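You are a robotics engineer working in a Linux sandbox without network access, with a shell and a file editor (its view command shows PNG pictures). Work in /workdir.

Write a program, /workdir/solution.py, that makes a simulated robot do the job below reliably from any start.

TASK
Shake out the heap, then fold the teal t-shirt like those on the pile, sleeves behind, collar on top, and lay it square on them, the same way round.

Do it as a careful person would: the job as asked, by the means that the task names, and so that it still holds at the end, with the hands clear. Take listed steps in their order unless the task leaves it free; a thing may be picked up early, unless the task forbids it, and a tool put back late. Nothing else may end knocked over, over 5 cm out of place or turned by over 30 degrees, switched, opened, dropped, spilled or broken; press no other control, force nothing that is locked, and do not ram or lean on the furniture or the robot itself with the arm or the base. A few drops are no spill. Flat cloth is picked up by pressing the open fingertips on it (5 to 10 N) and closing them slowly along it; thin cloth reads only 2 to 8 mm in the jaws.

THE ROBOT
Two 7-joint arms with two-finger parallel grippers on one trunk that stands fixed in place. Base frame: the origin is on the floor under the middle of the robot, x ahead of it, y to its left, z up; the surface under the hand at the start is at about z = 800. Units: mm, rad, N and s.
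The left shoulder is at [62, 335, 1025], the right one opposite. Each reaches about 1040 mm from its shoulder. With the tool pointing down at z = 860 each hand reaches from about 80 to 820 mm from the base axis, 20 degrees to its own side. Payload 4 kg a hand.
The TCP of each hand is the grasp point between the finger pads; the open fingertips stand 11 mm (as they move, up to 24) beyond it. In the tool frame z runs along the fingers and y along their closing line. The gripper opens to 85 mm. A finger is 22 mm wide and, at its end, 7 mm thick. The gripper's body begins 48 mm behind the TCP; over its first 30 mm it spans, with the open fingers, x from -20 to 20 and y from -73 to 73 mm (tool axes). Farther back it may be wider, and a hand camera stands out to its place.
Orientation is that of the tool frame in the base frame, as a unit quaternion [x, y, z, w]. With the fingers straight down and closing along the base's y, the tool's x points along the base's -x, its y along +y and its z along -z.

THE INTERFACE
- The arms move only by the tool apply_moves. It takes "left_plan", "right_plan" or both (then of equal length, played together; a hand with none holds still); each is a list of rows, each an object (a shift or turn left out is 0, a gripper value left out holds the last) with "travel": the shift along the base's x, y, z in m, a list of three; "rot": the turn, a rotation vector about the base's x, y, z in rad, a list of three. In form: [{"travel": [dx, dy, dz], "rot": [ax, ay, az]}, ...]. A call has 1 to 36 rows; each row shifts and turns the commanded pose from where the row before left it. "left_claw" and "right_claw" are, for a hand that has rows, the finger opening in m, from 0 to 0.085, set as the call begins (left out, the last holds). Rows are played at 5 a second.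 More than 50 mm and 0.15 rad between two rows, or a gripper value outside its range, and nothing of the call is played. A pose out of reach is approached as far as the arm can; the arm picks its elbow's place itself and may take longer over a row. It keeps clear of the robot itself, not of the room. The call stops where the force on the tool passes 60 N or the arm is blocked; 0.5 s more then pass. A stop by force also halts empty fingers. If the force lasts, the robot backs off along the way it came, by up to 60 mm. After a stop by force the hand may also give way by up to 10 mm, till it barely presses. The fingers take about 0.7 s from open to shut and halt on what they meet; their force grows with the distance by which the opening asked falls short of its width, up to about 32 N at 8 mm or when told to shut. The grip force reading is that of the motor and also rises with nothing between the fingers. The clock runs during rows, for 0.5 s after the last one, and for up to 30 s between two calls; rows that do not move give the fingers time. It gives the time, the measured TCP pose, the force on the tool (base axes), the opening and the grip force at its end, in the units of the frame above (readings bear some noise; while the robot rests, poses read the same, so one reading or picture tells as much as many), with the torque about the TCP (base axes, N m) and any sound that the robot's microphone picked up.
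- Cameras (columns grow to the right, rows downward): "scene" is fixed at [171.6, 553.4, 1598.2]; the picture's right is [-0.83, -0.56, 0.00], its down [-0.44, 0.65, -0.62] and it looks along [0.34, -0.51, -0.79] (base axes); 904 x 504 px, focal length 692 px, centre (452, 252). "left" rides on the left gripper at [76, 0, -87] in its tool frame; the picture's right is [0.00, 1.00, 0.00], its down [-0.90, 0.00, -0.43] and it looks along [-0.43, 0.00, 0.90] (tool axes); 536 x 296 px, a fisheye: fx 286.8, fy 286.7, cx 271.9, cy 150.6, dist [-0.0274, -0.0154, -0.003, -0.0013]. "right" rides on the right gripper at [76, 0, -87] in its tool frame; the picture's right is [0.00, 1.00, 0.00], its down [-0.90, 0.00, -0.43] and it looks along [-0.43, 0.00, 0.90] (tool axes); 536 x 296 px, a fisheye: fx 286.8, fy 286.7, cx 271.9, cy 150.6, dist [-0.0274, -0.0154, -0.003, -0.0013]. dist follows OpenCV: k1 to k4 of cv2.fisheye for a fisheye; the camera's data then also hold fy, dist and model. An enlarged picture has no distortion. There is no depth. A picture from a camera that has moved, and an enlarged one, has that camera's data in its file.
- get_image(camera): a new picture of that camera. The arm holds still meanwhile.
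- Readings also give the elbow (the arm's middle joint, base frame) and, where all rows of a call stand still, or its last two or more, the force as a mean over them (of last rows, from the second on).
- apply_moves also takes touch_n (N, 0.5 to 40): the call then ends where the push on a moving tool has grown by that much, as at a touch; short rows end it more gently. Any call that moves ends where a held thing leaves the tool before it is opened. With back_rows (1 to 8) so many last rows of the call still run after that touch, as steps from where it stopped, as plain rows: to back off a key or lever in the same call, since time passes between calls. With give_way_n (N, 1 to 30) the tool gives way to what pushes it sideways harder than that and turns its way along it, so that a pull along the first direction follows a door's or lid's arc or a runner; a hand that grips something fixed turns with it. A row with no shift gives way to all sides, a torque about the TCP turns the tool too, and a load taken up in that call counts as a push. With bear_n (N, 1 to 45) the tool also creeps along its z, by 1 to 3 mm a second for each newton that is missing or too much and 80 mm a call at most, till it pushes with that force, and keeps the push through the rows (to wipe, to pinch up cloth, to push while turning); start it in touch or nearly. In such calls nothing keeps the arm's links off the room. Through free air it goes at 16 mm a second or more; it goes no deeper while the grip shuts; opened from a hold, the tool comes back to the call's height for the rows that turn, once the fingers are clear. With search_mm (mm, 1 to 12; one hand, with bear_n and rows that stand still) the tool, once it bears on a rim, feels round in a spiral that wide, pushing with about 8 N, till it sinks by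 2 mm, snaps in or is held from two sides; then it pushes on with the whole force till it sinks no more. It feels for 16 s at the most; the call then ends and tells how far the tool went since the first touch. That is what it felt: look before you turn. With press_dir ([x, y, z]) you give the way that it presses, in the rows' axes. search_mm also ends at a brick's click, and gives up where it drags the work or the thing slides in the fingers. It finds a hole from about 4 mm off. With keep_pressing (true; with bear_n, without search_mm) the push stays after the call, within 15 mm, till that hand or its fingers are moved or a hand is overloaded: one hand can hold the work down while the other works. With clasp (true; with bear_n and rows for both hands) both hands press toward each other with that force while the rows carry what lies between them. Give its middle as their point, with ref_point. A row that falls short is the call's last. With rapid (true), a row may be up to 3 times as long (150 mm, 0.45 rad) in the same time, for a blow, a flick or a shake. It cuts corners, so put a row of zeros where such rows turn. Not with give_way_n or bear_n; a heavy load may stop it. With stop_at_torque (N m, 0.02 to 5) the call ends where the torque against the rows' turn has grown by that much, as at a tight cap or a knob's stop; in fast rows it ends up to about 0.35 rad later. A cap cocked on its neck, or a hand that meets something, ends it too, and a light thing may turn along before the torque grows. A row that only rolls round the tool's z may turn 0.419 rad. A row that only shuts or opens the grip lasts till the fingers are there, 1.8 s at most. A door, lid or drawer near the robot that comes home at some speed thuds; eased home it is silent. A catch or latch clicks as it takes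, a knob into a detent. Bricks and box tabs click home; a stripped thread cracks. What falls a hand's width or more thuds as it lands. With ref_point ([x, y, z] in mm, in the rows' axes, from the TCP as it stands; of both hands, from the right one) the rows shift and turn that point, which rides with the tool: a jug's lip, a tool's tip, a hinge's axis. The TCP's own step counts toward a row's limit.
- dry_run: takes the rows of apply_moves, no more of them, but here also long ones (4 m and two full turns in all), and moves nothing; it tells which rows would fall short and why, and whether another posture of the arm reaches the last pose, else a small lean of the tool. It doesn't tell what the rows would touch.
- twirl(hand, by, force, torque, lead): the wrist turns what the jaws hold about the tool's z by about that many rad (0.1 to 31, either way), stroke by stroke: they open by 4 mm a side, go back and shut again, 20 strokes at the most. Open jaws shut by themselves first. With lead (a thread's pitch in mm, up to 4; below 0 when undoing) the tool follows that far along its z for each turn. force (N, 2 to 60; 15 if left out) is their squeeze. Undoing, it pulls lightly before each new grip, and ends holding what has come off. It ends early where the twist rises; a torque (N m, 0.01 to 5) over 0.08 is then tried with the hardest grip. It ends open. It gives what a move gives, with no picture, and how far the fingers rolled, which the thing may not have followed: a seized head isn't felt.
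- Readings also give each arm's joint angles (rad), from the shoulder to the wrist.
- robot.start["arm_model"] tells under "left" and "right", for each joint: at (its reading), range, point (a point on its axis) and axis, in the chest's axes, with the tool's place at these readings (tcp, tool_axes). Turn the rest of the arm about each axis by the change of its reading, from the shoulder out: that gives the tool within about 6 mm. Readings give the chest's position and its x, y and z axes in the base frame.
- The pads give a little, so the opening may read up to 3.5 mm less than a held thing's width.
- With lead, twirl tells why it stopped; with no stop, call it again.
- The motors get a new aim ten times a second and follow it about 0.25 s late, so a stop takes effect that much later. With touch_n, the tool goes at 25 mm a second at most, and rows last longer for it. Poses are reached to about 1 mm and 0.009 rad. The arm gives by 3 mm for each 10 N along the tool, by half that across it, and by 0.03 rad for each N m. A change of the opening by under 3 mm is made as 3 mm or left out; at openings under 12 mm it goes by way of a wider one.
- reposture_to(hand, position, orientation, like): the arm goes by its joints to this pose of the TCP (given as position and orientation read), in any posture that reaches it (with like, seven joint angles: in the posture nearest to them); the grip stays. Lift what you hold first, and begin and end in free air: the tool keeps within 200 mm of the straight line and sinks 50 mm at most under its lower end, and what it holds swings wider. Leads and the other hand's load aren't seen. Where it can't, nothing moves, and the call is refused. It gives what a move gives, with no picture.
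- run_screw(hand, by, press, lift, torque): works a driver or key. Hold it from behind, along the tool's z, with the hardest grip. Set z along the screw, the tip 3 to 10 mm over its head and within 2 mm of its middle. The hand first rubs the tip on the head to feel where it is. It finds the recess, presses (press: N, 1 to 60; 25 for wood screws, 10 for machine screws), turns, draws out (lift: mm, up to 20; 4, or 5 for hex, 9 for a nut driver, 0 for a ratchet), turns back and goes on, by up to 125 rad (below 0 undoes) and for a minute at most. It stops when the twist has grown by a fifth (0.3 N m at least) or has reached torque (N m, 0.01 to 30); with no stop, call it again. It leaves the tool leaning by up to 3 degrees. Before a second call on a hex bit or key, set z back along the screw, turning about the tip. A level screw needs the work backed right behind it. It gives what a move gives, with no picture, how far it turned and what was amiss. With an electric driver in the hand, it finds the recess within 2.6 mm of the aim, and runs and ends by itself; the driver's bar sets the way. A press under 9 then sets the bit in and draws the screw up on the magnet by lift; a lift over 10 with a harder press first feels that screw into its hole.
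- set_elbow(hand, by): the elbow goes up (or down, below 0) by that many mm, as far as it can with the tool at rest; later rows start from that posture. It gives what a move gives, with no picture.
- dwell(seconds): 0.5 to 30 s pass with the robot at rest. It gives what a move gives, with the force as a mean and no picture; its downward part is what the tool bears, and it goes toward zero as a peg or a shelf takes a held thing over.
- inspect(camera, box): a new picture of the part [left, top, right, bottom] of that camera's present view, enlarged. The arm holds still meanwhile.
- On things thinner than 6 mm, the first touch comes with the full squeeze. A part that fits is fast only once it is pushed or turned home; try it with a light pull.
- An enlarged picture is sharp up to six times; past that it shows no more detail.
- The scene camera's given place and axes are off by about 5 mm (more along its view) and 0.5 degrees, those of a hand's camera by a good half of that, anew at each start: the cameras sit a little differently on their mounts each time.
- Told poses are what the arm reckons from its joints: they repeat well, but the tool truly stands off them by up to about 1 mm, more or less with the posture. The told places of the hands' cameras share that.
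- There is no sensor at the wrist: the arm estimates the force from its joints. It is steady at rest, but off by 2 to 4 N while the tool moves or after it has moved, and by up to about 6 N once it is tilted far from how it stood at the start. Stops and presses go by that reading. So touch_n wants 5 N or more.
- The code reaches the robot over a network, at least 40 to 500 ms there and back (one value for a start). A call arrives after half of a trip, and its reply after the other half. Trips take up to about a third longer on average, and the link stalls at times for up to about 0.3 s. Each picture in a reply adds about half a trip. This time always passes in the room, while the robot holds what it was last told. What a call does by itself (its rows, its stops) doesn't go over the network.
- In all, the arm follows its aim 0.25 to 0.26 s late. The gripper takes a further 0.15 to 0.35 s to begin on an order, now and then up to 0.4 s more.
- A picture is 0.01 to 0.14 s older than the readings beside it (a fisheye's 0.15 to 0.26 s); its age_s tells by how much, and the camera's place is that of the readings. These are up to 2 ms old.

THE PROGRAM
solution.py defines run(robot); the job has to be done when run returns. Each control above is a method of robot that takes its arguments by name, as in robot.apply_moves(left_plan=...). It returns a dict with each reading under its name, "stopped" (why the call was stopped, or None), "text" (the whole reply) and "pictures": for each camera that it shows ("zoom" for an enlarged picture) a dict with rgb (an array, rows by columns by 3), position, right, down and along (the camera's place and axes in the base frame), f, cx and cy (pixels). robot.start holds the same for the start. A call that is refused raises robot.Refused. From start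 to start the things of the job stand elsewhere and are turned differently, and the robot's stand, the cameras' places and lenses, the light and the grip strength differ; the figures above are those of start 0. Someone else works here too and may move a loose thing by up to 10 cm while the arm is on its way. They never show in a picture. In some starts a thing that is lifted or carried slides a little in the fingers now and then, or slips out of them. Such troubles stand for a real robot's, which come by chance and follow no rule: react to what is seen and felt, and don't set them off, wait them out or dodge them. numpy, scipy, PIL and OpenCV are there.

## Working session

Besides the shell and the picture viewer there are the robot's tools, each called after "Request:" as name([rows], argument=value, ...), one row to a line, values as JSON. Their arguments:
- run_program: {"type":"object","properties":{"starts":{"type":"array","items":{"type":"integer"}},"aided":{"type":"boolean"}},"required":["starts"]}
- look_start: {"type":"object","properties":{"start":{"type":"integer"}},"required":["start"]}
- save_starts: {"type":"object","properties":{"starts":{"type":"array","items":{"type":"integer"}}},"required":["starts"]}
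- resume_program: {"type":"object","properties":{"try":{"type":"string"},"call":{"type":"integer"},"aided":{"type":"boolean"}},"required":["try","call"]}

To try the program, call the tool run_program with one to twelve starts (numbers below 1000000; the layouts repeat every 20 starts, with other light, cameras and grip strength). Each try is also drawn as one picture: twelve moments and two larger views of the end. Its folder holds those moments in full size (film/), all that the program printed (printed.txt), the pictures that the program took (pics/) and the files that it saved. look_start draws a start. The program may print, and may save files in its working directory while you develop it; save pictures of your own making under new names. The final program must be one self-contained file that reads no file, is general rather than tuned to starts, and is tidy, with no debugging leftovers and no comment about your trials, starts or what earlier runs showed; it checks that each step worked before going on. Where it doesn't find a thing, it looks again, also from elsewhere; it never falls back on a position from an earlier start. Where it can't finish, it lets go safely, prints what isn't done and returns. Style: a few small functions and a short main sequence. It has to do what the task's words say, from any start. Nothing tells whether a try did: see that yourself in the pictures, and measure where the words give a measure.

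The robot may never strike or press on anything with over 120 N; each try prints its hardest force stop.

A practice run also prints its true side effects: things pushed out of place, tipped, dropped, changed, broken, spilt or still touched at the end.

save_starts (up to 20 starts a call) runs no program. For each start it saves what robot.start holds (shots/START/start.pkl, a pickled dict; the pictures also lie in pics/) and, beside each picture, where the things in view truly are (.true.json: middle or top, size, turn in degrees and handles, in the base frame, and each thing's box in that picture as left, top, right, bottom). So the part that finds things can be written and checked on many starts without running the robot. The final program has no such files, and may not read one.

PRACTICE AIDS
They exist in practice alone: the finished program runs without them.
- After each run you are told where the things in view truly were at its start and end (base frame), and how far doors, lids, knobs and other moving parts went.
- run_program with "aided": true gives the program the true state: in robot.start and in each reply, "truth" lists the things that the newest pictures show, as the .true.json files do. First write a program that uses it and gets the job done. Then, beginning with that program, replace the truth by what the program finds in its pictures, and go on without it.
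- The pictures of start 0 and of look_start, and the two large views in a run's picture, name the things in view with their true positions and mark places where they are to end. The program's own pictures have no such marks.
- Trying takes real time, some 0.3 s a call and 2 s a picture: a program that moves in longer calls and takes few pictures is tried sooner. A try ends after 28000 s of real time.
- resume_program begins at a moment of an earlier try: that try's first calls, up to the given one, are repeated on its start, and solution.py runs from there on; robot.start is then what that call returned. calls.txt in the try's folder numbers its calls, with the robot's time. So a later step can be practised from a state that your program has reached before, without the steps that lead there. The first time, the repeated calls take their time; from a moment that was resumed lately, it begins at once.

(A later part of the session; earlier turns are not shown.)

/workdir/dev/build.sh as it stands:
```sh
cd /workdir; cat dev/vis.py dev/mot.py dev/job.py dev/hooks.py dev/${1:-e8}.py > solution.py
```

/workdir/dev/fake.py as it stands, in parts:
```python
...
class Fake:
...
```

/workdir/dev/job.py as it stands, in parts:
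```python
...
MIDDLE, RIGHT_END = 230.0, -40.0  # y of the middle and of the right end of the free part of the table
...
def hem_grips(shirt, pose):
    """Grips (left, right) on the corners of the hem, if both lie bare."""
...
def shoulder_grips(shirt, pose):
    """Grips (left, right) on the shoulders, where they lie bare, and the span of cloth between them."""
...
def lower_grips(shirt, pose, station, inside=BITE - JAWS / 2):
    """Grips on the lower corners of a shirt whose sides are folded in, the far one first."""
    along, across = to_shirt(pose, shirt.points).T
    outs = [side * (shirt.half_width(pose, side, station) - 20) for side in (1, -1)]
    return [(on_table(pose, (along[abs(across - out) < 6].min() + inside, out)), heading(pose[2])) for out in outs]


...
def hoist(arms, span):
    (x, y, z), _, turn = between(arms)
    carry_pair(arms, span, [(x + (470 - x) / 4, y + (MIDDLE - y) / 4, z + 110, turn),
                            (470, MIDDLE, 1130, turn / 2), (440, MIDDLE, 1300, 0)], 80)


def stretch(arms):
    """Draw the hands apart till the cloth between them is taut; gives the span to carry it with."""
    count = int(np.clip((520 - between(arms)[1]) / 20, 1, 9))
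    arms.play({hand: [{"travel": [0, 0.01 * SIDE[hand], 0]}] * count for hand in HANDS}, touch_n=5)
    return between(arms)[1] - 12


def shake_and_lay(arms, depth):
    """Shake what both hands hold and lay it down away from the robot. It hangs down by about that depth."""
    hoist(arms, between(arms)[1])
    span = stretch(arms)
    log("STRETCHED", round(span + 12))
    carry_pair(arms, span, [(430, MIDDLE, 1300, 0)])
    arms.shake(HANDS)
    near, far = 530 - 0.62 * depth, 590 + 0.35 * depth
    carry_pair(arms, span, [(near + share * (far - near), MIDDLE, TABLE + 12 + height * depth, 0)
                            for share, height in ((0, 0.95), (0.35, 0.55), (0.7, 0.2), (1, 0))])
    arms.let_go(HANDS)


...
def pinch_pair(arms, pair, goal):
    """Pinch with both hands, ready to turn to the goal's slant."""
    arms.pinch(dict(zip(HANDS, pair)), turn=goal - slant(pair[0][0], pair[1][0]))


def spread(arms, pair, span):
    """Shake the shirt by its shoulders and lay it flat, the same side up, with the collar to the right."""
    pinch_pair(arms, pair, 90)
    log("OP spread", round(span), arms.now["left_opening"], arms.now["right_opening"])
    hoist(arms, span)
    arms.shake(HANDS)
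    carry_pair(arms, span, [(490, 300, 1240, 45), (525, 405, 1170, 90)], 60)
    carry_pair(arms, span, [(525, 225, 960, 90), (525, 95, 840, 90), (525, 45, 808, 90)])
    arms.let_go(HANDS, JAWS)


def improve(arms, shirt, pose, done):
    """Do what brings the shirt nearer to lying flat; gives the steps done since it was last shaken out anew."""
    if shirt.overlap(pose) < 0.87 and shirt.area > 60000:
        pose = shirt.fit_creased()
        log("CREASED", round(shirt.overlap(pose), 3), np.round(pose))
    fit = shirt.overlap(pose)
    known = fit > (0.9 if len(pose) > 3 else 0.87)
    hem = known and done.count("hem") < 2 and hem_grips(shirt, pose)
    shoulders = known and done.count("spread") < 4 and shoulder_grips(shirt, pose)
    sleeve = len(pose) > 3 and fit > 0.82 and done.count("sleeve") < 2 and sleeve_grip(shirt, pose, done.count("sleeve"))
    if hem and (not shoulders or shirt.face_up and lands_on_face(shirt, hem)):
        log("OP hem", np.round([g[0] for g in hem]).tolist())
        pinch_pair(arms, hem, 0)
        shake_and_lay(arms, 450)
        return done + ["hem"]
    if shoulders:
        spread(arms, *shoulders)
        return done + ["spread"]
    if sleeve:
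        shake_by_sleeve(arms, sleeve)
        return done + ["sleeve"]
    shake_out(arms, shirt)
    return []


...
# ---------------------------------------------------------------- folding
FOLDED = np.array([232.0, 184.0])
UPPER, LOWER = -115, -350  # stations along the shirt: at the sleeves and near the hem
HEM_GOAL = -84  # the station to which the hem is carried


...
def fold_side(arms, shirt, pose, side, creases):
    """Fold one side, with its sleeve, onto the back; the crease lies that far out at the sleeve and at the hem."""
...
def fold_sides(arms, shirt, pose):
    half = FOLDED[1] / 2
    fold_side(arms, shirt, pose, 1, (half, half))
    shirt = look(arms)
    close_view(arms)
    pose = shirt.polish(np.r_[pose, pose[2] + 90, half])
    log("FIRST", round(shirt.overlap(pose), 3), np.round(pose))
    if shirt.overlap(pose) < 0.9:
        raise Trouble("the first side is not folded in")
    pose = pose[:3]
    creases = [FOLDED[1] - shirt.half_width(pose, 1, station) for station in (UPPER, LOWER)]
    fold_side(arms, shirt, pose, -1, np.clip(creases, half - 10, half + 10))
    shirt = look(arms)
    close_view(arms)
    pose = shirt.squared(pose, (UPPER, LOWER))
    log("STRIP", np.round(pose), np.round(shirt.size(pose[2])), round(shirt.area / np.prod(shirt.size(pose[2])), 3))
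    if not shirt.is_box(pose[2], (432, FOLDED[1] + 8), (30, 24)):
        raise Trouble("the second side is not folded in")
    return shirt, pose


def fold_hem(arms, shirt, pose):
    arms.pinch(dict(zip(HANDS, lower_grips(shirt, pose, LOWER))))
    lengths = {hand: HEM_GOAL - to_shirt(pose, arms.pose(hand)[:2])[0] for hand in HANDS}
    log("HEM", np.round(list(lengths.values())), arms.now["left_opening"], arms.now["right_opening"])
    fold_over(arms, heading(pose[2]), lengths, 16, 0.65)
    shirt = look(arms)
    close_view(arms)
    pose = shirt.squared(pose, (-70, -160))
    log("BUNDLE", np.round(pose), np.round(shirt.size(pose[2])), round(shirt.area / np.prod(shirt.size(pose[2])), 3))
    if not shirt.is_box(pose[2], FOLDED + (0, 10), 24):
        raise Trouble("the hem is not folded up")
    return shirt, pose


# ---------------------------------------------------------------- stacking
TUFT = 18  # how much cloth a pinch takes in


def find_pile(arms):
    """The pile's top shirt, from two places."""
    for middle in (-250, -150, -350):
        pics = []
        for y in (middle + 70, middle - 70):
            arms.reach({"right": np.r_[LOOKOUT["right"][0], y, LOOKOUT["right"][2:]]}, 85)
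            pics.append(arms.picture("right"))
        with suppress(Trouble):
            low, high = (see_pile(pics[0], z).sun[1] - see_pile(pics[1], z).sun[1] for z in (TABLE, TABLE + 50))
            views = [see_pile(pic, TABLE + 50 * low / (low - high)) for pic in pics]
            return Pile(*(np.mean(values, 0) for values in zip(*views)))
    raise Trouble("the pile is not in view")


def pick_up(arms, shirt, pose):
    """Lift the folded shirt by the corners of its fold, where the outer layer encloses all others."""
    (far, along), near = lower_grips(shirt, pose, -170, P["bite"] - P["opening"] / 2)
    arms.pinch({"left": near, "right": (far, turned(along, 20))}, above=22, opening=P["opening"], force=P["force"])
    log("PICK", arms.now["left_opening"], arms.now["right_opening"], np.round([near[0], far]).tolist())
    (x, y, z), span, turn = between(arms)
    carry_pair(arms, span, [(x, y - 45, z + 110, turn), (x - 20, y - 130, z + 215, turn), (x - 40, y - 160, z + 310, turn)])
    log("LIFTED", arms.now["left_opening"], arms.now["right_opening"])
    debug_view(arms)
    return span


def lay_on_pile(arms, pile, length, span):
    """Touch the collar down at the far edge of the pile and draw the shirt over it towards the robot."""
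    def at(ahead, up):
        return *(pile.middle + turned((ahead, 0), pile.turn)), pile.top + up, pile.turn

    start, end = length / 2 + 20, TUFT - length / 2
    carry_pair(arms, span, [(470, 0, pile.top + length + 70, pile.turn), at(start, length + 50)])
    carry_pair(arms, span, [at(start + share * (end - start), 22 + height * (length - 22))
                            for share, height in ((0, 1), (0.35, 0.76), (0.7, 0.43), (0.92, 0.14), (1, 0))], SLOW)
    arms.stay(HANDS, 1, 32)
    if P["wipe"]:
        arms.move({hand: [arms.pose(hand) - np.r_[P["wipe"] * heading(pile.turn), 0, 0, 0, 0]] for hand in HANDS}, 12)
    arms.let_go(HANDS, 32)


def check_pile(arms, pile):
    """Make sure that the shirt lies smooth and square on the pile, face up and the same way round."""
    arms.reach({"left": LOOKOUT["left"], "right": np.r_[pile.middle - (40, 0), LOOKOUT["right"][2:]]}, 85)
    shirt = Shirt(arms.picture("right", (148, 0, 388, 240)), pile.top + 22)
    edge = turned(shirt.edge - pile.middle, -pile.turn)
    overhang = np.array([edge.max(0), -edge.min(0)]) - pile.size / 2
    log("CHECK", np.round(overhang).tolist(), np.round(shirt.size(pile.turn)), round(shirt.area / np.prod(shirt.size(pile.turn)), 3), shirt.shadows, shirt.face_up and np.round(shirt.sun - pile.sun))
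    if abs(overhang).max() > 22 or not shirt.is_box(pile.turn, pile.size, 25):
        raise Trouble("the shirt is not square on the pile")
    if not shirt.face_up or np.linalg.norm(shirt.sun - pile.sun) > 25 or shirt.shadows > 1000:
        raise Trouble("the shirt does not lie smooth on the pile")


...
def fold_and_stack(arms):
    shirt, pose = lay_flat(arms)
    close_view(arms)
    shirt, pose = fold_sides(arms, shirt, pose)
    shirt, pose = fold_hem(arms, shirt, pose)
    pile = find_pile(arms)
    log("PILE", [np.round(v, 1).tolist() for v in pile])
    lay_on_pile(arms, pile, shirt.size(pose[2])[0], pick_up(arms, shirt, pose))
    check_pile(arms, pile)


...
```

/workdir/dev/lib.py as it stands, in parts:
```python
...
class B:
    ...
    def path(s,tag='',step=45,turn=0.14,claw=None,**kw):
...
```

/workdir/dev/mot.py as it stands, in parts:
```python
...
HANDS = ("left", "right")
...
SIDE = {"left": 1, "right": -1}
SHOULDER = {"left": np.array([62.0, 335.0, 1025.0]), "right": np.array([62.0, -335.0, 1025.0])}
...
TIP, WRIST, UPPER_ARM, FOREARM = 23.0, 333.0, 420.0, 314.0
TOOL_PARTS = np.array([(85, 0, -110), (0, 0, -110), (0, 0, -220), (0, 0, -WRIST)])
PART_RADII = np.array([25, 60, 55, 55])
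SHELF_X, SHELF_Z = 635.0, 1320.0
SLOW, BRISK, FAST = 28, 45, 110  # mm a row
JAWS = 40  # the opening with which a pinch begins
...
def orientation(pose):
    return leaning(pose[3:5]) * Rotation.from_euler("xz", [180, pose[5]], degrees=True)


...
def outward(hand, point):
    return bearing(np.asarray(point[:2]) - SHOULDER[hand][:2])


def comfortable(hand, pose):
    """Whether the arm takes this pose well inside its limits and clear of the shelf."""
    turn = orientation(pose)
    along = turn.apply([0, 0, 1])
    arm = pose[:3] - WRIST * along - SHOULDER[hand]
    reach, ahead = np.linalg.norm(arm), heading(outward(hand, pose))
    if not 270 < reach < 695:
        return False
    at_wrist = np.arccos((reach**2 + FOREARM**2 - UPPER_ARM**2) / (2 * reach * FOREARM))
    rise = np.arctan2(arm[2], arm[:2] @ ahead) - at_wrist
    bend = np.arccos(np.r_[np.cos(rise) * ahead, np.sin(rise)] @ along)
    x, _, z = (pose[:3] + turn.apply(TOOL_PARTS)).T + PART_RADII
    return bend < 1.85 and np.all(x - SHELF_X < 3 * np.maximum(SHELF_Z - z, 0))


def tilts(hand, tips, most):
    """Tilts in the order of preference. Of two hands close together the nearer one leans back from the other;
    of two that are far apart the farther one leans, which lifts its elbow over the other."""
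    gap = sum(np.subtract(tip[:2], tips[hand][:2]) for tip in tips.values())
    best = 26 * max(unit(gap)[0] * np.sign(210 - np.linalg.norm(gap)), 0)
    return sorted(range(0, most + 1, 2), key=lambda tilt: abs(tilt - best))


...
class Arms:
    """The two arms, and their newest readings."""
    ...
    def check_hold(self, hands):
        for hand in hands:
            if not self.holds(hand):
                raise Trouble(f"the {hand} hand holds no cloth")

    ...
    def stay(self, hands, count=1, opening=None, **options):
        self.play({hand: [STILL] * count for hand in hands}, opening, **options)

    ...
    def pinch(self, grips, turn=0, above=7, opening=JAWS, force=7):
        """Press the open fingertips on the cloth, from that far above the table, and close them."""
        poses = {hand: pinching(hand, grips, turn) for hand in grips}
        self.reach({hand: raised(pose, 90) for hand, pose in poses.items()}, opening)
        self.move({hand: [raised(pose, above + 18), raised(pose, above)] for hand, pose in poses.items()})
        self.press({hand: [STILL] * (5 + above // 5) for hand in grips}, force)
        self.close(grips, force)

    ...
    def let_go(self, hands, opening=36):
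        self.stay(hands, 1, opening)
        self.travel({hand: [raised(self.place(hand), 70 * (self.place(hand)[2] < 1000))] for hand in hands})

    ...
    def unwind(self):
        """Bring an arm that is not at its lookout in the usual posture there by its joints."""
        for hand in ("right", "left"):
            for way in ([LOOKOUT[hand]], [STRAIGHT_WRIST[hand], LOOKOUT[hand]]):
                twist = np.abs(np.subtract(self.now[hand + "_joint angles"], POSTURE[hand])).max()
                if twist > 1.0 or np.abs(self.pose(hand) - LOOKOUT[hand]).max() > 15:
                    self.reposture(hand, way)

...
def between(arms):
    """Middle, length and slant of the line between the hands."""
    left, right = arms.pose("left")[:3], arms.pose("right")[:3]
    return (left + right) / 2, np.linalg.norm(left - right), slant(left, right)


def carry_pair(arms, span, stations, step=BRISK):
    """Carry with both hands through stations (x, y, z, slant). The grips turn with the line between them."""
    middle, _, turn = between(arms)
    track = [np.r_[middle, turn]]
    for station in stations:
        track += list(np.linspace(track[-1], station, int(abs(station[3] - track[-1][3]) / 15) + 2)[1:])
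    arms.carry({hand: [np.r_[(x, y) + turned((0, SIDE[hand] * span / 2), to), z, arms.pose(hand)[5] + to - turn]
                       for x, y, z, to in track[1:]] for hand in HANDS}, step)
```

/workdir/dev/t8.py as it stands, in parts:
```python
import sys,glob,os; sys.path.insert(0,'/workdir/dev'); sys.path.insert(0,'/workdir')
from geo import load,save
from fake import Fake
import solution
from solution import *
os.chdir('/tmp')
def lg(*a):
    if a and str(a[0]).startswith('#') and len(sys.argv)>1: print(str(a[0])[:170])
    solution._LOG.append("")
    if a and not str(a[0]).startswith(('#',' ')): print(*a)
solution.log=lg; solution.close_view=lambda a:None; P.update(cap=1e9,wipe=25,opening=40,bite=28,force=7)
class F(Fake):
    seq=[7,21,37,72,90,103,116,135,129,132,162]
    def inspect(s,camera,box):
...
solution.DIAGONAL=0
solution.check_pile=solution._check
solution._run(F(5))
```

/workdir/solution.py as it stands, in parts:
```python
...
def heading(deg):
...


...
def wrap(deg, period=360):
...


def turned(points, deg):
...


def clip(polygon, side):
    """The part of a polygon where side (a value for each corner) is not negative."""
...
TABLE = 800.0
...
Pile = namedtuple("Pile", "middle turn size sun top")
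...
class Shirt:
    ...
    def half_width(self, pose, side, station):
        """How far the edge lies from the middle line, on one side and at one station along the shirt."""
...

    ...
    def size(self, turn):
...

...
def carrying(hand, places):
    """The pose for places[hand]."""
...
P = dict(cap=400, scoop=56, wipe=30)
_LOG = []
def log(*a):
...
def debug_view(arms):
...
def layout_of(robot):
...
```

View /workdir/pics/v.png

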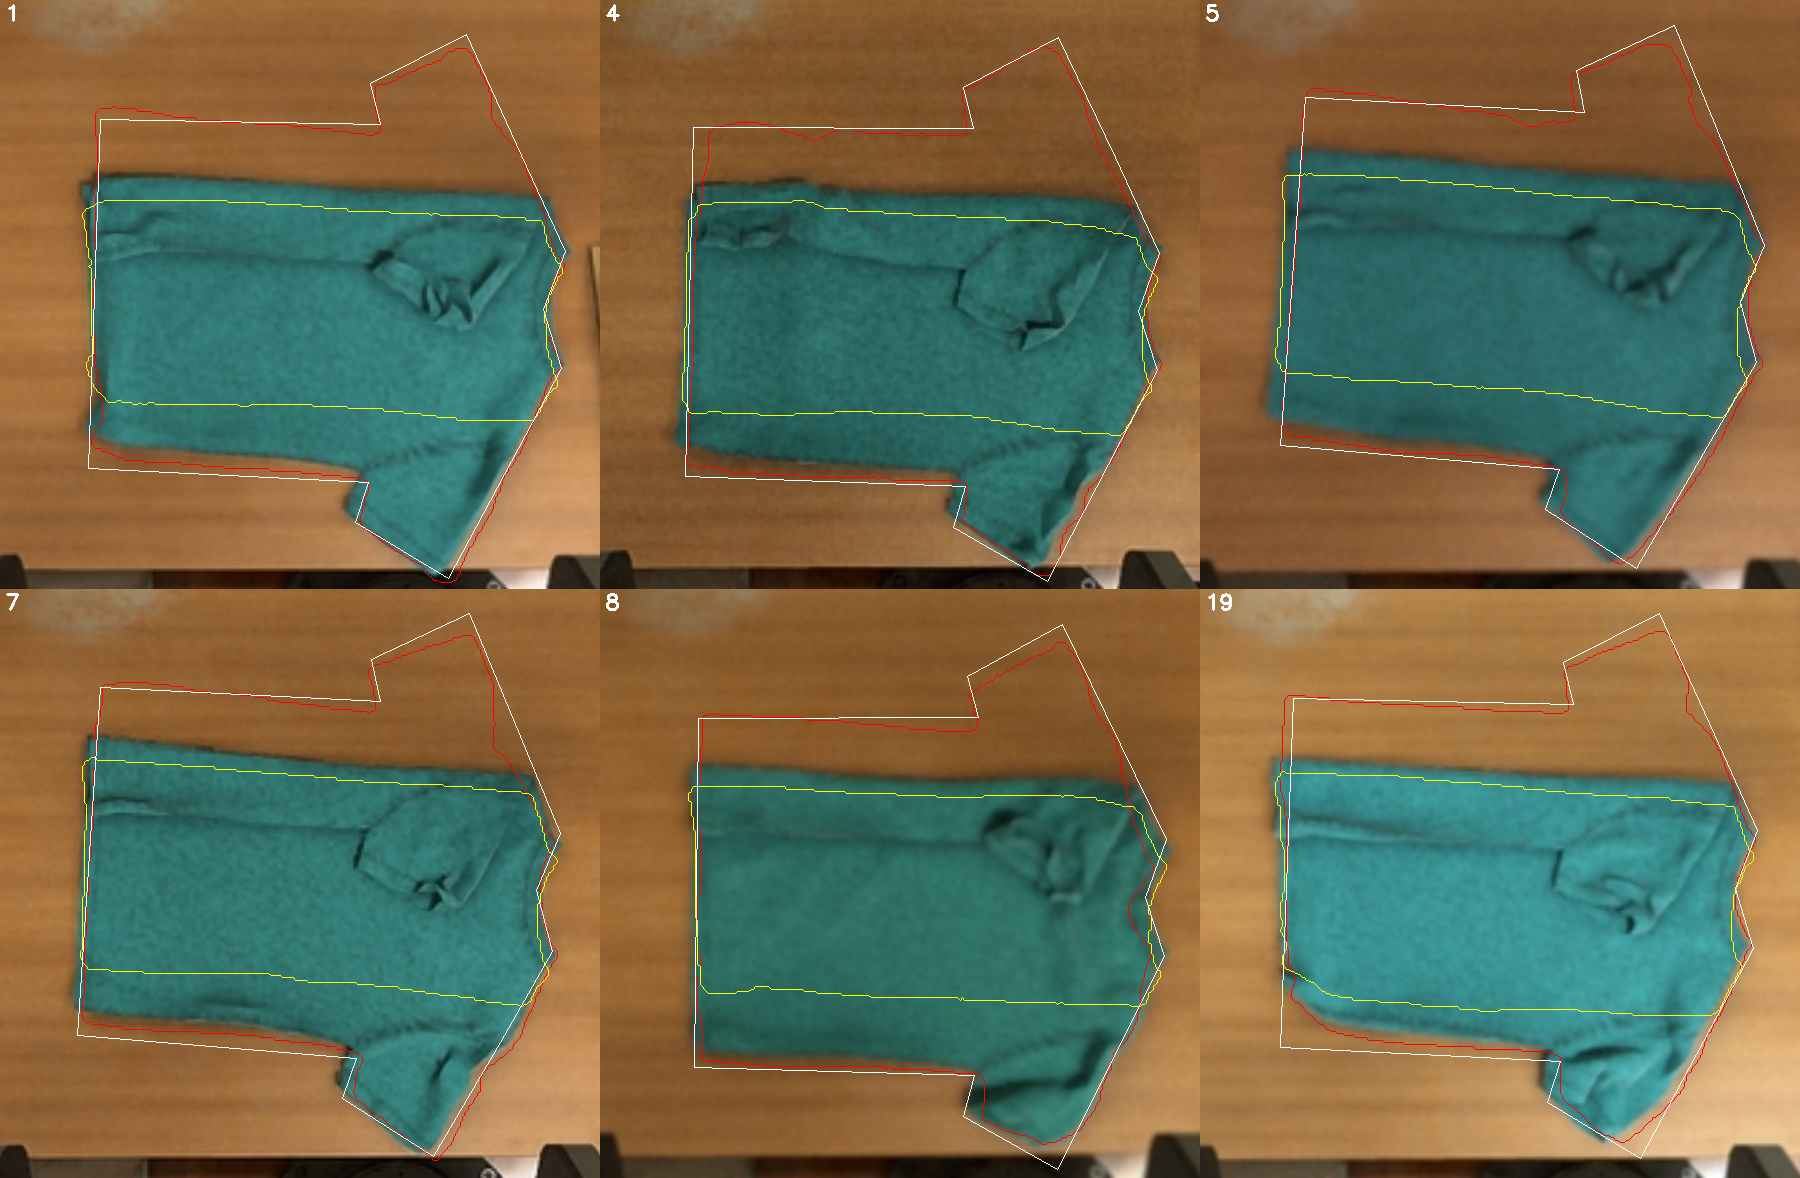

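```bash
cd /workdir && cp dev/job.py dev/job014.py && cp dev/mot.py dev/mot014.py && python - <<'E'
s=open('dev/job.py').read()
a=s.index("TUFT = 18"); b=s.index("def find_pile")
s=s[:a]+"""TUFT, GAIN = 45, 18  # how far the fold ends behind the fingers, and how much longer the pinch makes the face


"""+s[b:]
a=s.index("def pick_up"); b=s.index("def check_pile")
s=s[:a]+'''def pick_up(arms, shirt, pose):
    """Lift the folded shirt by the corners of its fold, where the outer layer encloses all others."""
    (far, along), near = lower_grips(shirt, pose, -170, 11)
    arms.pinch({"left": near, "right": (far, turned(along, 20))}, above=22, opening=50, force=10)
    log("PICK", arms.now["left_opening"], arms.now["right_opening"], np.round([near[0], far]).tolist())
    (x, y), turn = (far + near[0]) / 2, wrap(pose[2] + 180)
    load = Load(arms, (x, y, TABLE, turn, 0))
    load.carry([(x, y - 45, 910, turn, 0), (x - 20, y - 130, 1015, turn, 0), (470, y - 160, 1100, turn, 0)])
    log("LIFTED", arms.now["left_opening"], arms.now["right_opening"])
    return load


def lay_on_pile(arms, load, pile, length):
    """Let the collar down at the far edge of the pile and draw the shirt over it towards the robot."""
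    def at(ahead, up, pitch):
        return *(pile.middle + turned((ahead, 0), pile.turn)), pile.top + up, pile.turn, pitch

    end = TUFT - (length + GAIN) / 2
    start = min(end + length - 36 + P["drag"], 610 - pile.middle[0])
    load.carry([(470, -50, 1100, pile.turn, 12), at(start, length + 45, 30)])
    debug_view(arms)
    load.carry([at(start, length - 5, 30), at(end + 20, 32, 10), at(end, 23, 8)], SLOW)
    debug_view(arms)
    arms.stay(HANDS, 1, 32)
    if P["wipe"]:
        load.move([at(end - P["wipe"], 23, 6)], 12)
    load.move([at(end - P["wipe"] - 10, 110, 6)])


'''+s[b:]
s=s.replace("lay_on_pile(arms, pile, shirt.size(pose[2])[0], pick_up(arms, shirt, pose))","lay_on_pile(arms, pick_up(arms, shirt, pose), pile, shirt.size(pose[2])[0])")
s=s.replace("""FOLDED = np.array([232.0, 184.0])
UPPER, LOWER = -115, -350  # stations along the shirt: at the sleeves and near the hem
HEM_GOAL = -84  # the station to which the hem is carried""","""UPPER, LOWER = -115, -350  # stations along the shirt: at the sleeves and near the hem
WIDTHS = np.array([184.0, 164.0])  # of the folded shirt at these stations: it tapers, so that the hem stays hidden
HEM_GOAL = -50  # the station to which the hem is carried""")
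s=s.replace("""    half = FOLDED[1] / 2
    fold_side(arms, shirt, pose, 1, (half, half))""","""    half = WIDTHS / 2
    fold_side(arms, shirt, pose, 1, half)""")
s=s.replace("pose[2] + 90, half])","pose[2] + 90, half[0]])")
s=s.replace("""creases = [FOLDED[1] - shirt.half_width(pose, 1, station) for station in (UPPER, LOWER)]""","""creases = WIDTHS - [shirt.half_width(pose, 1, station) for station in (UPPER, LOWER)]""")
s=s.replace("(432, FOLDED[1] + 8), (30, 24)","(432, 188), (30, 24)").replace("FOLDED + (0, 10), 24","(212, 190), 25")
s=s.replace("""def stretch(arms):
    \"\"\"Draw the hands apart till the cloth between them is taut; gives the span to carry it with.\"\"\"""","""def stretch(arms):
    \"\"\"Draw the hands apart till the cloth between them is taut; gives their distance.\"\"\"""")
s=s.replace("return between(arms)[1] - 12","return between(arms)[1]").replace("    span = stretch(arms)\n","    span = stretch(arms) - 12\n")
s=s.replace("""    pinch_pair(arms, pair, 90)
    log("OP spread", round(span), arms.now["left_opening"], arms.now["right_opening"])
    hoist(arms, span)
""","""    P["near"] = P["spread"] == "C"
    pinch_pair(arms, pair, 90)
    log("OP spread", round(span), round(between(arms)[1]), arms.now["left_opening"], arms.now["right_opening"])
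    hoist(arms, span - 10)
    span = stretch(arms) - (12 if P["spread"] == "B" else 24)
    log("TAUT", round(between(arms)[1]), round(span))
    carry_pair(arms, span, [(440, MIDDLE, 1300, 0)])
""")
s=s.replace("""    arms.let_go(HANDS, JAWS)


def improve""","""    arms.let_go(HANDS, JAWS)
    P["near"] = False


def improve""")
s=s.replace("""    hem = known and done.count("hem") < 2 and hem_grips(shirt, pose)
    shoulders = known and done.count("spread") < 4 and shoulder_grips(shirt, pose)""","""    hem = known and done[-2:] != ["hem"] * 2 and hem_grips(shirt, pose)
    shoulders = known and done[-3:] != ["spread"] * 3 and shoulder_grips(shirt, pose)""")
open('dev/job.py','w').write(s)

s=open('dev/mot.py').read()
s=s.replace("""    bend = np.arccos(np.r_[np.cos(rise) * ahead, np.sin(rise)] @ along)
""","""    bend = np.arccos(np.r_[np.cos(rise) * ahead, np.sin(rise)] @ along)
    downward = rise - np.arctan2(along[2], along[:2] @ ahead)
""").replace("return bend < 1.85 and","return downward > 0.3 and bend < 1.85 and")
s=s.replace("np.sign(210 - np.linalg.norm(gap))","(1 if P.get('near') else np.sign(210 - np.linalg.norm(gap)))")
a=s.index("def carry_pair")
s=s[:a]+'''def subdivided(first, stations):
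    """The stations, with more between them where their fourth value, a turn, changes much."""
    track = [np.array(first, float)]
    for station in stations:
        track += list(np.linspace(track[-1], station, int(abs(station[3] - track[-1][3]) / 15) + 2)[1:])
    return track[1:]


def carry_pair(arms, span, stations, step=BRISK):
    """Carry with both hands through stations (x, y, z, slant). The grips turn with the line between them."""
    middle, _, turn = between(arms)
    arms.carry({hand: [np.r_[(x, y) + turned((0, SIDE[hand] * span / 2), to), z, arms.pose(hand)[5] + to - turn]
                       for x, y, z, to in subdivided((*middle, turn), stations)] for hand in HANDS}, step)


class Load:
    """Both hands moved as one body, so that they do not twist what they hold.

    Its stations are (x, y, z, turn, pitch); the pitch leans both hands along the turn's heading."""

    def __init__(self, arms, station):
        self.arms, self.first, self.last = arms, np.array(station), station
        self.poses = {hand: arms.pose(hand) for hand in HANDS}

    def pose(self, hand, station):
        pose, (_, _, rise, turn, pitch) = self.poses[hand], station - self.first
        return np.r_[station[:2] + turned(pose[:2] - self.first[:2], turn), pose[2] + rise,
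                     turned(pose[3:5], turn) + pitch * heading(station[3]), pose[5] + turn]

    def move(self, stations, step=BRISK):
        track, self.last = subdivided(self.last, stations), stations[-1]
        self.arms.move({hand: [self.pose(hand, station) for station in track] for hand in HANDS}, step)

    def carry(self, stations, step=BRISK):
        self.move(stations, step)
        self.arms.check_hold(HANDS)
'''
open('dev/mot.py','w').write(s)
E
cat > dev/e8.py <<'E'

_run, _check = run, check_pile
def check_pile(arms, pile):
    try: _check(arms, pile); log("GOOD")
    except Trouble as why: log("BAD", why)
    raise RuntimeError("first check")
def run(robot):
    k = layout_of(robot); k = ORDER.index(k) if k in ORDER else 0
    P.update(cap=370, wipe=(0, 20)[k // 2 % 2], drag=(15, 45)[k % 2], spread="ABC"[k % 3])
    log(k, P)
    try: _run(robot)
    except Exception: log(traceback.format_exc())
ORDER=[0,1,2,3,4,5,6,7,8,9,14,19]
E
sh dev/build.sh && sed -i 's/P.update(cap=1e9.*/P.update(cap=1e9,wipe=20,drag=45,spread="C")/' dev/t8.py && python dev/t8.py | tail -12
cat > dev/t13.py <<'E'
import sys; sys.path.insert(0,'/workdir'); sys.path.insert(0,'/workdir/dev')
import solution as S
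from solution import *
from fake import Fake
import os; os.chdir('/tmp'); S.log=lambda *a:S._LOG.append(''); S.debug_view=lambda a:None
P.update(cap=1e9,wipe=20,drag=45)
def info(hand,pose):
    turn = orientation(pose); along = turn.apply([0, 0, 1])
    arm = pose[:3] - WRIST * along - SHOULDER[hand]
    reach, ahead = np.linalg.norm(arm), heading(outward(hand, pose))
    at = np.arccos(np.clip((reach**2 + FOREARM**2 - UPPER_ARM**2) / (2 * reach * FOREARM),-1,1))
    rise = np.arctan2(arm[2], arm[:2] @ ahead) - at
    bend = np.arccos(np.r_[np.cos(rise) * ahead, np.sin(rise)] @ along)
    x, _, z = (pose[:3] + turn.apply(TOOL_PARTS)).T + PART_RADII
    return round(reach), round(bend,2), round(rise - np.arctan2(along[2], along[:2] @ ahead),2), round(np.max(x - SHELF_X - 3 * np.maximum(SHELF_Z - z, 0)))
for c,turn in (((526,205),-93),((494,200),-97),((540,190),-88)):
  for pm,pt in (((481,-321),10),((481,-321),-10),((442,-166),-10),((442,-300),10),((475,-166),10)):
    arms=Arms(Fake(5)); arms.unwind()
    S.lower_grips=lambda *a:[(np.array(c)+turned((0,s*72),turn),heading(turn)) for s in (1,-1)]
    bad={}
    m=Load.move
    def mv(self,stations,step=BRISK):
        for i,st in enumerate(subdivided(self.last,stations)):
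            for h in HANDS:
                p=self.pose(h,st)
                if not comfortable(h,p): bad[h,tuple(np.round(st).astype(int).tolist())]=info(h,p)
        m(self,stations,step)
    Load.move=mv
    lay_on_pile(arms,pick_up(arms,None,(0,0,turn)),Pile(np.array(pm,float),pt,None,None,842),212)
    Load.move=m
    print(c,pm,pt,[(k[0][0],k[1],tuple(map(float,v))) for k,v in bad.items()])
E
python dev/t13.py
```

```text
Trouble: the right hand cannot reach [ 650.  140. 1240.].
TROUBLE 111 the right hand cannot reach [ 650.  140. 1240.]
FIT 107560 False 0.748 [516. 107. 262.]
CREASED 0.86 [431. 119. 253. 168.  72.]
OP sleeve right [620.  63.] 2.5
SPAN 528 2.5
STRETCHED 548
FIT 43456 False 0.31 [438. 120. 190.]
OP shake_out right 2.5
SPAN 351 2.5
SPAN 531 2.5
STRETCHED 551
(526, 205) (481, -321) 10 [('l', (608, -299, 1099, 10, 30), (750.0, 1.63, 1.63, -98.0)), ('l', (608, -299, 1049, 10, 30), (726.0, 1.41, 1.4, -115.0))]
(526, 205) (481, -321) -10 [('l', (608, -343, 1099, -10, 30), (764.0, 1.55, 1.55, -61.0)), ('l', (608, -343, 1049, -10, 30), (740.0, 1.49, 1.49, -79.0))]
(526, 205) (442, -166) -10 []
(526, 205) (442, -300) 10 [('l', (591, -274, 1099, 10, 30), (724.0, 1.47, 1.46, -115.0)), ('l', (591, -274, 1049, 10, 30), (699.0, 1.25, 1.23, -132.0))]
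(526, 205) (475, -166) 10 []
(494, 200) (481, -321) 10 [('r', (470, 40, 1100, 83, 0), (696.0, 1.66, 1.66, -73.0)), ('l', (608, -299, 1099, 10, 30), (760.0, 1.65, 1.65, -97.0)), ('l', (608, -299, 1049, 10, 30), (736.0, 1.59, 1.59, -111.0))]
(494, 200) (481, -321) -10 [('r', (470, 40, 1100, 83, 0), (696.0, 1.66, 1.66, -73.0)), ('l', (608, -343, 1099, -10, 30), (771.0, 1.56, 1.56, -63.0)), ('l', (608, -343, 1049, -10, 30), (747.0, 1.51, 1.51, -77.0))]
(494, 200) (442, -166) -10 [('r', (470, 40, 1100, 83, 0), (696.0, 1.66, 1.66, -73.0))]
(494, 200) (442, -300) 10 [('r', (470, 40, 1100, 83, 0), (696.0, 1.66, 1.66, -73.0)), ('l', (591, -274, 1099, 10, 30), (734.0, 1.63, 1.64, -114.0)), ('l', (591, -274, 1049, 10, 30), (709.0, 1.32, 1.31, -128.0))]
(494, 200) (475, -166) 10 [('r', (470, 40, 1100, 83, 0), (696.0, 1.66, 1.66, -73.0))]
(540, 190) (481, -321) 10 [('l', (608, -299, 1099, 10, 30), (741.0, 1.6, 1.61, -99.0)), ('l', (608, -299, 1049, 10, 30), (717.0, 1.3, 1.29, -120.0))]
(540, 190) (481, -321) -10 [('l', (608, -343, 1099, -10, 30), (757.0, 1.53, 1.53, -60.0)), ('l', (608, -343, 1049, -10, 30), (733.0, 1.41, 1.41, -81.0))]
(540, 190) (442, -166) -10 []
(540, 190) (442, -300) 10 [('l', (591, -274, 1099, 10, 30), (715.0, 1.37, 1.36, -116.0))]
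(540, 190) (475, -166) 10 []Traceback (most recent call last):
  File "/workdir/dev/t8.py", line 18, in <module>
    solution._run(F(5))
    ~~~~~~~~~~~~~^^^^^^
  File "/workdir/solution.py", line 907, in run
    fold_and_stack(arms)
    ~~~~~~~~~~~~~~^^^^^^
  File "/workdir/solution.py", line 892, in fold_and_stack
    shirt, pose = lay_flat(arms)
                  ~~~~~~~~^^^^^^
  File "/workdir/solution.py", line 745, in lay_flat
    shirt = look(arms)
  File "/workdir/solution.py", line 614, in look
    shirt = Shirt(arms.picture(hand))
                  ~~~~~~~~~~~~^^^^^^
  File "/workdir/solution.py", line 468, in picture
    return self.call("inspect", camera=hand, box=list(box))["pictures"]["zoom"]
           ~~~~~~~~~^^^^^^^^^^^^^^^^^^^^^^^^^^^^^^^^^^^^^^^
  File "/workdir/solution.py", line 931, in _logged
    try: r = getattr(self.robot, name)(**args)
             ~~~~~~~~~~~~~~~~~~~~~~~~~^^^^^^^^
  File "/workdir/dev/t8.py", line 15, in inspect
    return dict(s.s,pictures={'zoom':load(f'/workdir/runs/011_start5/pics/{s.seq.pop(0):03d}_zoom.png')})
                                                                           ~~~~~~~~~^^^
IndexError: pop from empty list
```

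```bash
cd /workdir && python - <<'E'
s=open('dev/job.py').read()
s=s.replace("def stretch(arms):","def stretch(arms, most):").replace("(520 - between(arms)[1]) / 20","(most - between(arms)[1]) / 20")
s=s.replace("span = stretch(arms) - 12","span = stretch(arms, 520) - 12").replace("span = stretch(arms) - (12","span = stretch(arms, span + 71) - (12")
open('dev/job.py','w').write(s)
s=open('dev/mot.py').read()
a=s.index("    def move(self, stations, step=BRISK):\n        track")
s=s[:a]+'''    def eased(self, station):
        """The station with the nearest pitch that suits both arms."""
        options = [station + (0, 0, 0, 0, more) for more in sorted(range(-12, 30, 3), key=abs)]
        return max(options, key=lambda option: all(comfortable(hand, self.pose(hand, option)) for hand in HANDS))

    def move(self, stations, step=BRISK):
        track, self.last = list(map(self.eased, subdivided(self.last, stations))), stations[-1]
        self.arms.move({hand: [self.pose(hand, station) for station in track] for hand in HANDS}, step)

    def carry(self, stations, step=BRISK):
        self.move(stations, step)
        self.arms.check_hold(HANDS)
'''
open('dev/mot.py','w').write(s)
s=open('dev/t13.py').read()
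s=s.replace("            for h in HANDS:\n                p=self.pose(h,st)","            e=self.eased(st)\n            if e[4]!=st[4]: bad['pitch',tuple(np.round(st).astype(int).tolist())]=(e[4],)\n            for h in HANDS:\n                p=self.pose(h,e)")
s=s.replace("    Load.move=m\n","    Load.move=m\n    if pm==(481,-321) and pt==10: print(np.round(arms.pose('left')),np.round(arms.pose('right')))\n")
open('dev/t13.py','w').write(s)
E
sed -i 's/(470, y - 160, 1100, turn, 0)/(470, y - 175, 1090, turn, 0)/' dev/job.py
sh dev/build.sh; python dev/t8.py | tail -12; python dev/t13.py
```

```text
Trouble: the right hand cannot reach [ 630.  202. 1231.].
TROUBLE 109 the right hand cannot reach [ 630.  202. 1231.]
FIT 107560 False 0.748 [516. 107. 262.]
CREASED 0.86 [431. 119. 253. 168.  72.]
OP sleeve right [620.  63.] 2.5
SPAN 528 2.5
STRETCHED 548
FIT 43456 False 0.31 [438. 120. 190.]
OP shake_out right 2.5
SPAN 351 2.5
SPAN 531 2.5
STRETCHED 551
[ 372. -278.  976.    8.  -11.  -80.] [ 400. -418.  977.   14.  -13.  -60.]
(526, 205) (481, -321) 10 [('l', (608, -299, 1099, 10, 30), (750.0, 1.63, 1.63, -98.0)), ('l', (608, -299, 1049, 10, 30), (726.0, 1.41, 1.4, -115.0))]
(526, 205) (481, -321) -10 [('l', (608, -343, 1099, -10, 30), (764.0, 1.55, 1.55, -61.0)), ('l', (608, -343, 1049, -10, 30), (740.0, 1.49, 1.49, -79.0))]
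(526, 205) (442, -166) -10 []
(526, 205) (442, -300) 10 [('p', (591, -274, 1099, 10, 30), (42.0,)), ('p', (591, -274, 1049, 10, 30), (33.0,))]
(526, 205) (475, -166) 10 []
[ 372. -278.  976.    8.   -9.  -80.] [ 400. -419.  976.   12.   -9.  -60.]
(494, 200) (481, -321) 10 [('l', (608, -299, 1099, 10, 30), (760.0, 1.65, 1.65, -97.0)), ('l', (608, -299, 1049, 10, 30), (736.0, 1.59, 1.59, -111.0))]
(494, 200) (481, -321) -10 [('l', (608, -343, 1099, -10, 30), (771.0, 1.56, 1.56, -63.0)), ('l', (608, -343, 1049, -10, 30), (747.0, 1.51, 1.51, -77.0))]
(494, 200) (442, -166) -10 []
(494, 200) (442, -300) 10 [('p', (591, -274, 1099, 10, 30), (45.0,)), ('p', (591, -274, 1049, 10, 30), (36.0,))]
(494, 200) (475, -166) 10 []
[ 372. -278.  977.    8.  -13.  -80.] [ 400. -418.  977.   14.  -13.  -60.]
(540, 190) (481, -321) 10 [('l', (608, -299, 1099, 10, 30), (741.0, 1.6, 1.61, -99.0)), ('l', (608, -299, 1049, 10, 30), (717.0, 1.3, 1.29, -120.0))]
(540, 190) (481, -321) -10 [('p', (608, -343, 1099, -10, 30), (45.0,)), ('p', (608, -343, 1049, -10, 30), (39.0,))]
(540, 190) (442, -166) -10 []
(540, 190) (442, -300) 10 [('p', (591, -274, 1099, 10, 30), (39.0,))]
(540, 190) (475, -166) 10 []Traceback (most recent call last):
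  File "/workdir/dev/t8.py", line 18, in <module>
    solution._run(F(5))
    ~~~~~~~~~~~~~^^^^^^
  File "/workdir/solution.py", line 912, in run
    fold_and_stack(arms)
    ~~~~~~~~~~~~~~^^^^^^
  File "/workdir/solution.py", line 897, in fold_and_stack
    shirt, pose = lay_flat(arms)
                  ~~~~~~~~^^^^^^
  File "/workdir/solution.py", line 750, in lay_flat
    shirt = look(arms)
  File "/workdir/solution.py", line 619, in look
    shirt = Shirt(arms.picture(hand))
                  ~~~~~~~~~~~~^^^^^^
  File "/workdir/solution.py", line 468, in picture
    return self.call("inspect", camera=hand, box=list(box))["pictures"]["zoom"]
           ~~~~~~~~~^^^^^^^^^^^^^^^^^^^^^^^^^^^^^^^^^^^^^^^
  File "/workdir/solution.py", line 936, in _logged
    try: r = getattr(self.robot, name)(**args)
             ~~~~~~~~~~~~~~~~~~~~~~~~~^^^^^^^^
  File "/workdir/dev/t8.py", line 15, in inspect
    return dict(s.s,pictures={'zoom':load(f'/workdir/runs/011_start5/pics/{s.seq.pop(0):03d}_zoom.png')})
                                                                           ~~~~~~~~~^^^
IndexError: pop from empty list
```

```bash
cd /workdir && for s in 1 3 4 5 7 19; do grep -A1 'pinch<pick_up' runs/014_start$s/log.txt | tail -2 | cut -c1-150; done; cat > dev/t14.py <<'E'
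import sys; sys.path.insert(0,'/workdir'); sys.path.insert(0,'/workdir/dev')
import solution as S
from solution import *
def ok(span,st,yaws):
    track=subdivided((440,230,1300,0),st); last=np.array((440,230,1300,0.)); bad=[]
    for t in track:
        for u in np.linspace(last,t,5):
            pl={h:np.r_[u[:2]+turned((0,SIDE[h]*span/2),u[3]),u[2],u[3]+yaws[h]] for h in HANDS}
            for h in HANDS:
                try: carrying(h,pl)
                except Trouble: bad.append((h[0],)+tuple(np.round(u).astype(int).tolist()))
        last=t
    return bad
for st in ([(490,300,1240,45),(525,405,1170,90),(525,45,808,90)],[(460,290,1225,45),(480,360,1185,75),(520,400,1165,90),(520,45,808,90)],[(450,270,1210,45),(520,400,1165,90),(520,45,808,90)]):
  for span in (308,325,340,360):
    print(span,ok(span,st,{'left':-114,'right':-66})[:6])
E
python dev/t14.py
```

```text
#114 t=263.7 w=2115 apply_m pinch<pick_up L[461, 199, 809, 26, -2, -4] f[0, 1, 8] o50.9 R[607, 202, 806, 16, 4, 16] f[1, -1, 8] o50.9  
      q [0.9, 0.5, 0.6, 2.4, 1.0, -0.2, -1.3] [0.8, 1.1, -0.2, 0.7, 0.3, 1.1, -0.7]
#127 t=273.9 w=2237 apply_m pinch<pick_up L[437, 200, 808, 26, -3, -4] f[0, -2, 9] o51.2 R[600, 192, 807, 14, 3, 16] f[-1, -1, 9] o51.2  
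      q [1.0, 0.5, 0.8, 2.5, 0.9, -0.3, -1.3] [0.8, 1.1, -0.2, 0.7, 0.3, 1.1, -0.7]
#167 t=341.1 w=2823 apply_m pinch<pick_up L[449, 207, 811, 26, -2, -3] f[-1, 1, 6] o40.3 R[604, 211, 809, 17, 5, 17] f[0, -1, 6] o39.9  
      q [1.0, 0.5, 0.8, 2.4, 1.1, -0.2, -1.5] [0.8, 1.1, -0.2, 0.7, 0.4, 1.0, -0.7]
#101 t=208.6 w=1587 apply_m pinch<pick_up L[472, 199, 809, 26, -3, -5] f[0, -1, 8] o50.7 R[619, 197, 805, 18, 5, 15] f[-1, -2, 10] o50.7  
      q [0.8, 0.5, 0.5, 2.4, 0.7, -0.1, -1.0] [0.8, 1.1, -0.2, 0.8, 0.4, 1.0, -0.7]
#127 t=306.9 w=2410 apply_m pinch<pick_up L[477, 202, 809, 26, -2, -3] f[0, -1, 9] o50.8 R[625, 203, 805, 18, 5, 17] f[-2, 0, 10] o50.8  
      q [0.8, 0.5, 0.5, 2.3, 0.9, -0.1, -1.2] [0.8, 1.1, -0.2, 0.7, 0.4, 1.1, -0.7]
#114 t=237.6 w=1894 apply_m pinch<pick_up L[452, 213, 809, 26, -2, -3] f[-1, 0, 7] o50.4 R[619, 216, 806, 19, 6, 17] f[0, 1, 5] o50.4  
      q [0.9, 0.5, 0.7, 2.4, 1.0, -0.2, -1.3] [0.8, 1.1, -0.2, 0.7, 0.4, 1.0, -0.7]
308 [('r', 497, 320, 1227, 53), ('r', 499, 326, 1222, 56), ('r', 499, 326, 1222, 56), ('r', 501, 333, 1218, 59), ('r', 503, 339, 1214, 62), ('r', 505, 346, 1209, 65)]
325 [('r', 494, 313, 1231, 51), ('r', 497, 320, 1227, 53), ('r', 499, 326, 1222, 56), ('r', 499, 326, 1222, 56), ('r', 501, 333, 1218, 59), ('r', 503, 339, 1214, 62)]
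340 [('r', 492, 307, 1236, 48), ('r', 494, 313, 1231, 51), ('r', 497, 320, 1227, 53), ('r', 499, 326, 1222, 56), ('r', 499, 326, 1222, 56), ('r', 501, 333, 1218, 59)]
360 [('r', 492, 307, 1236, 48), ('r', 494, 313, 1231, 51), ('r', 497, 320, 1227, 53), ('r', 499, 326, 1222, 56), ('r', 499, 326, 1222, 56), ('r', 501, 333, 1218, 59)]
308 [('r', 473, 337, 1198, 65), ('r', 473, 337, 1198, 65), ('r', 475, 342, 1195, 68), ('r', 477, 348, 1192, 70), ('r', 478, 354, 1188, 72), ('r', 480, 360, 1185, 75)]
325 [('r', 472, 331, 1202, 62), ('r', 473, 337, 1198, 65), ('r', 473, 337, 1198, 65), ('r', 475, 342, 1195, 68), ('r', 477, 348, 1192, 70), ('r', 478, 354, 1188, 72)]
340 [('r', 470, 325, 1205, 60), ('r', 472, 331, 1202, 62), ('r', 473, 337, 1198, 65), ('r', 473, 337, 1198, 65), ('r', 475, 342, 1195, 68), ('r', 477, 348, 1192, 70)]
360 [('r', 467, 313, 1212, 55), ('r', 467, 313, 1212, 55), ('r', 468, 319, 1208, 58), ('r', 470, 325, 1205, 60), ('r', 472, 331, 1202, 62), ('r', 473, 337, 1198, 65)]
308 [('r', 494, 351, 1182, 73), ('r', 507, 376, 1173, 82)]
325 [('r', 476, 319, 1193, 62), ('r', 481, 327, 1190, 65), ('r', 485, 335, 1188, 68), ('r', 485, 335, 1188, 68), ('r', 489, 343, 1185, 70), ('r', 494, 351, 1182, 73)]
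340 [('r', 472, 311, 1196, 59), ('r', 476, 319, 1193, 62), ('r', 481, 327, 1190, 65), ('r', 485, 335, 1188, 68), ('r', 485, 335, 1188, 68), ('r', 489, 343, 1185, 70)]
360 [('r', 468, 302, 1199, 56), ('r', 468, 302, 1199, 56), ('r', 472, 311, 1196, 59), ('r', 476, 319, 1193, 62), ('r', 481, 327, 1190, 65), ('r', 485, 335, 1188, 68)]
```

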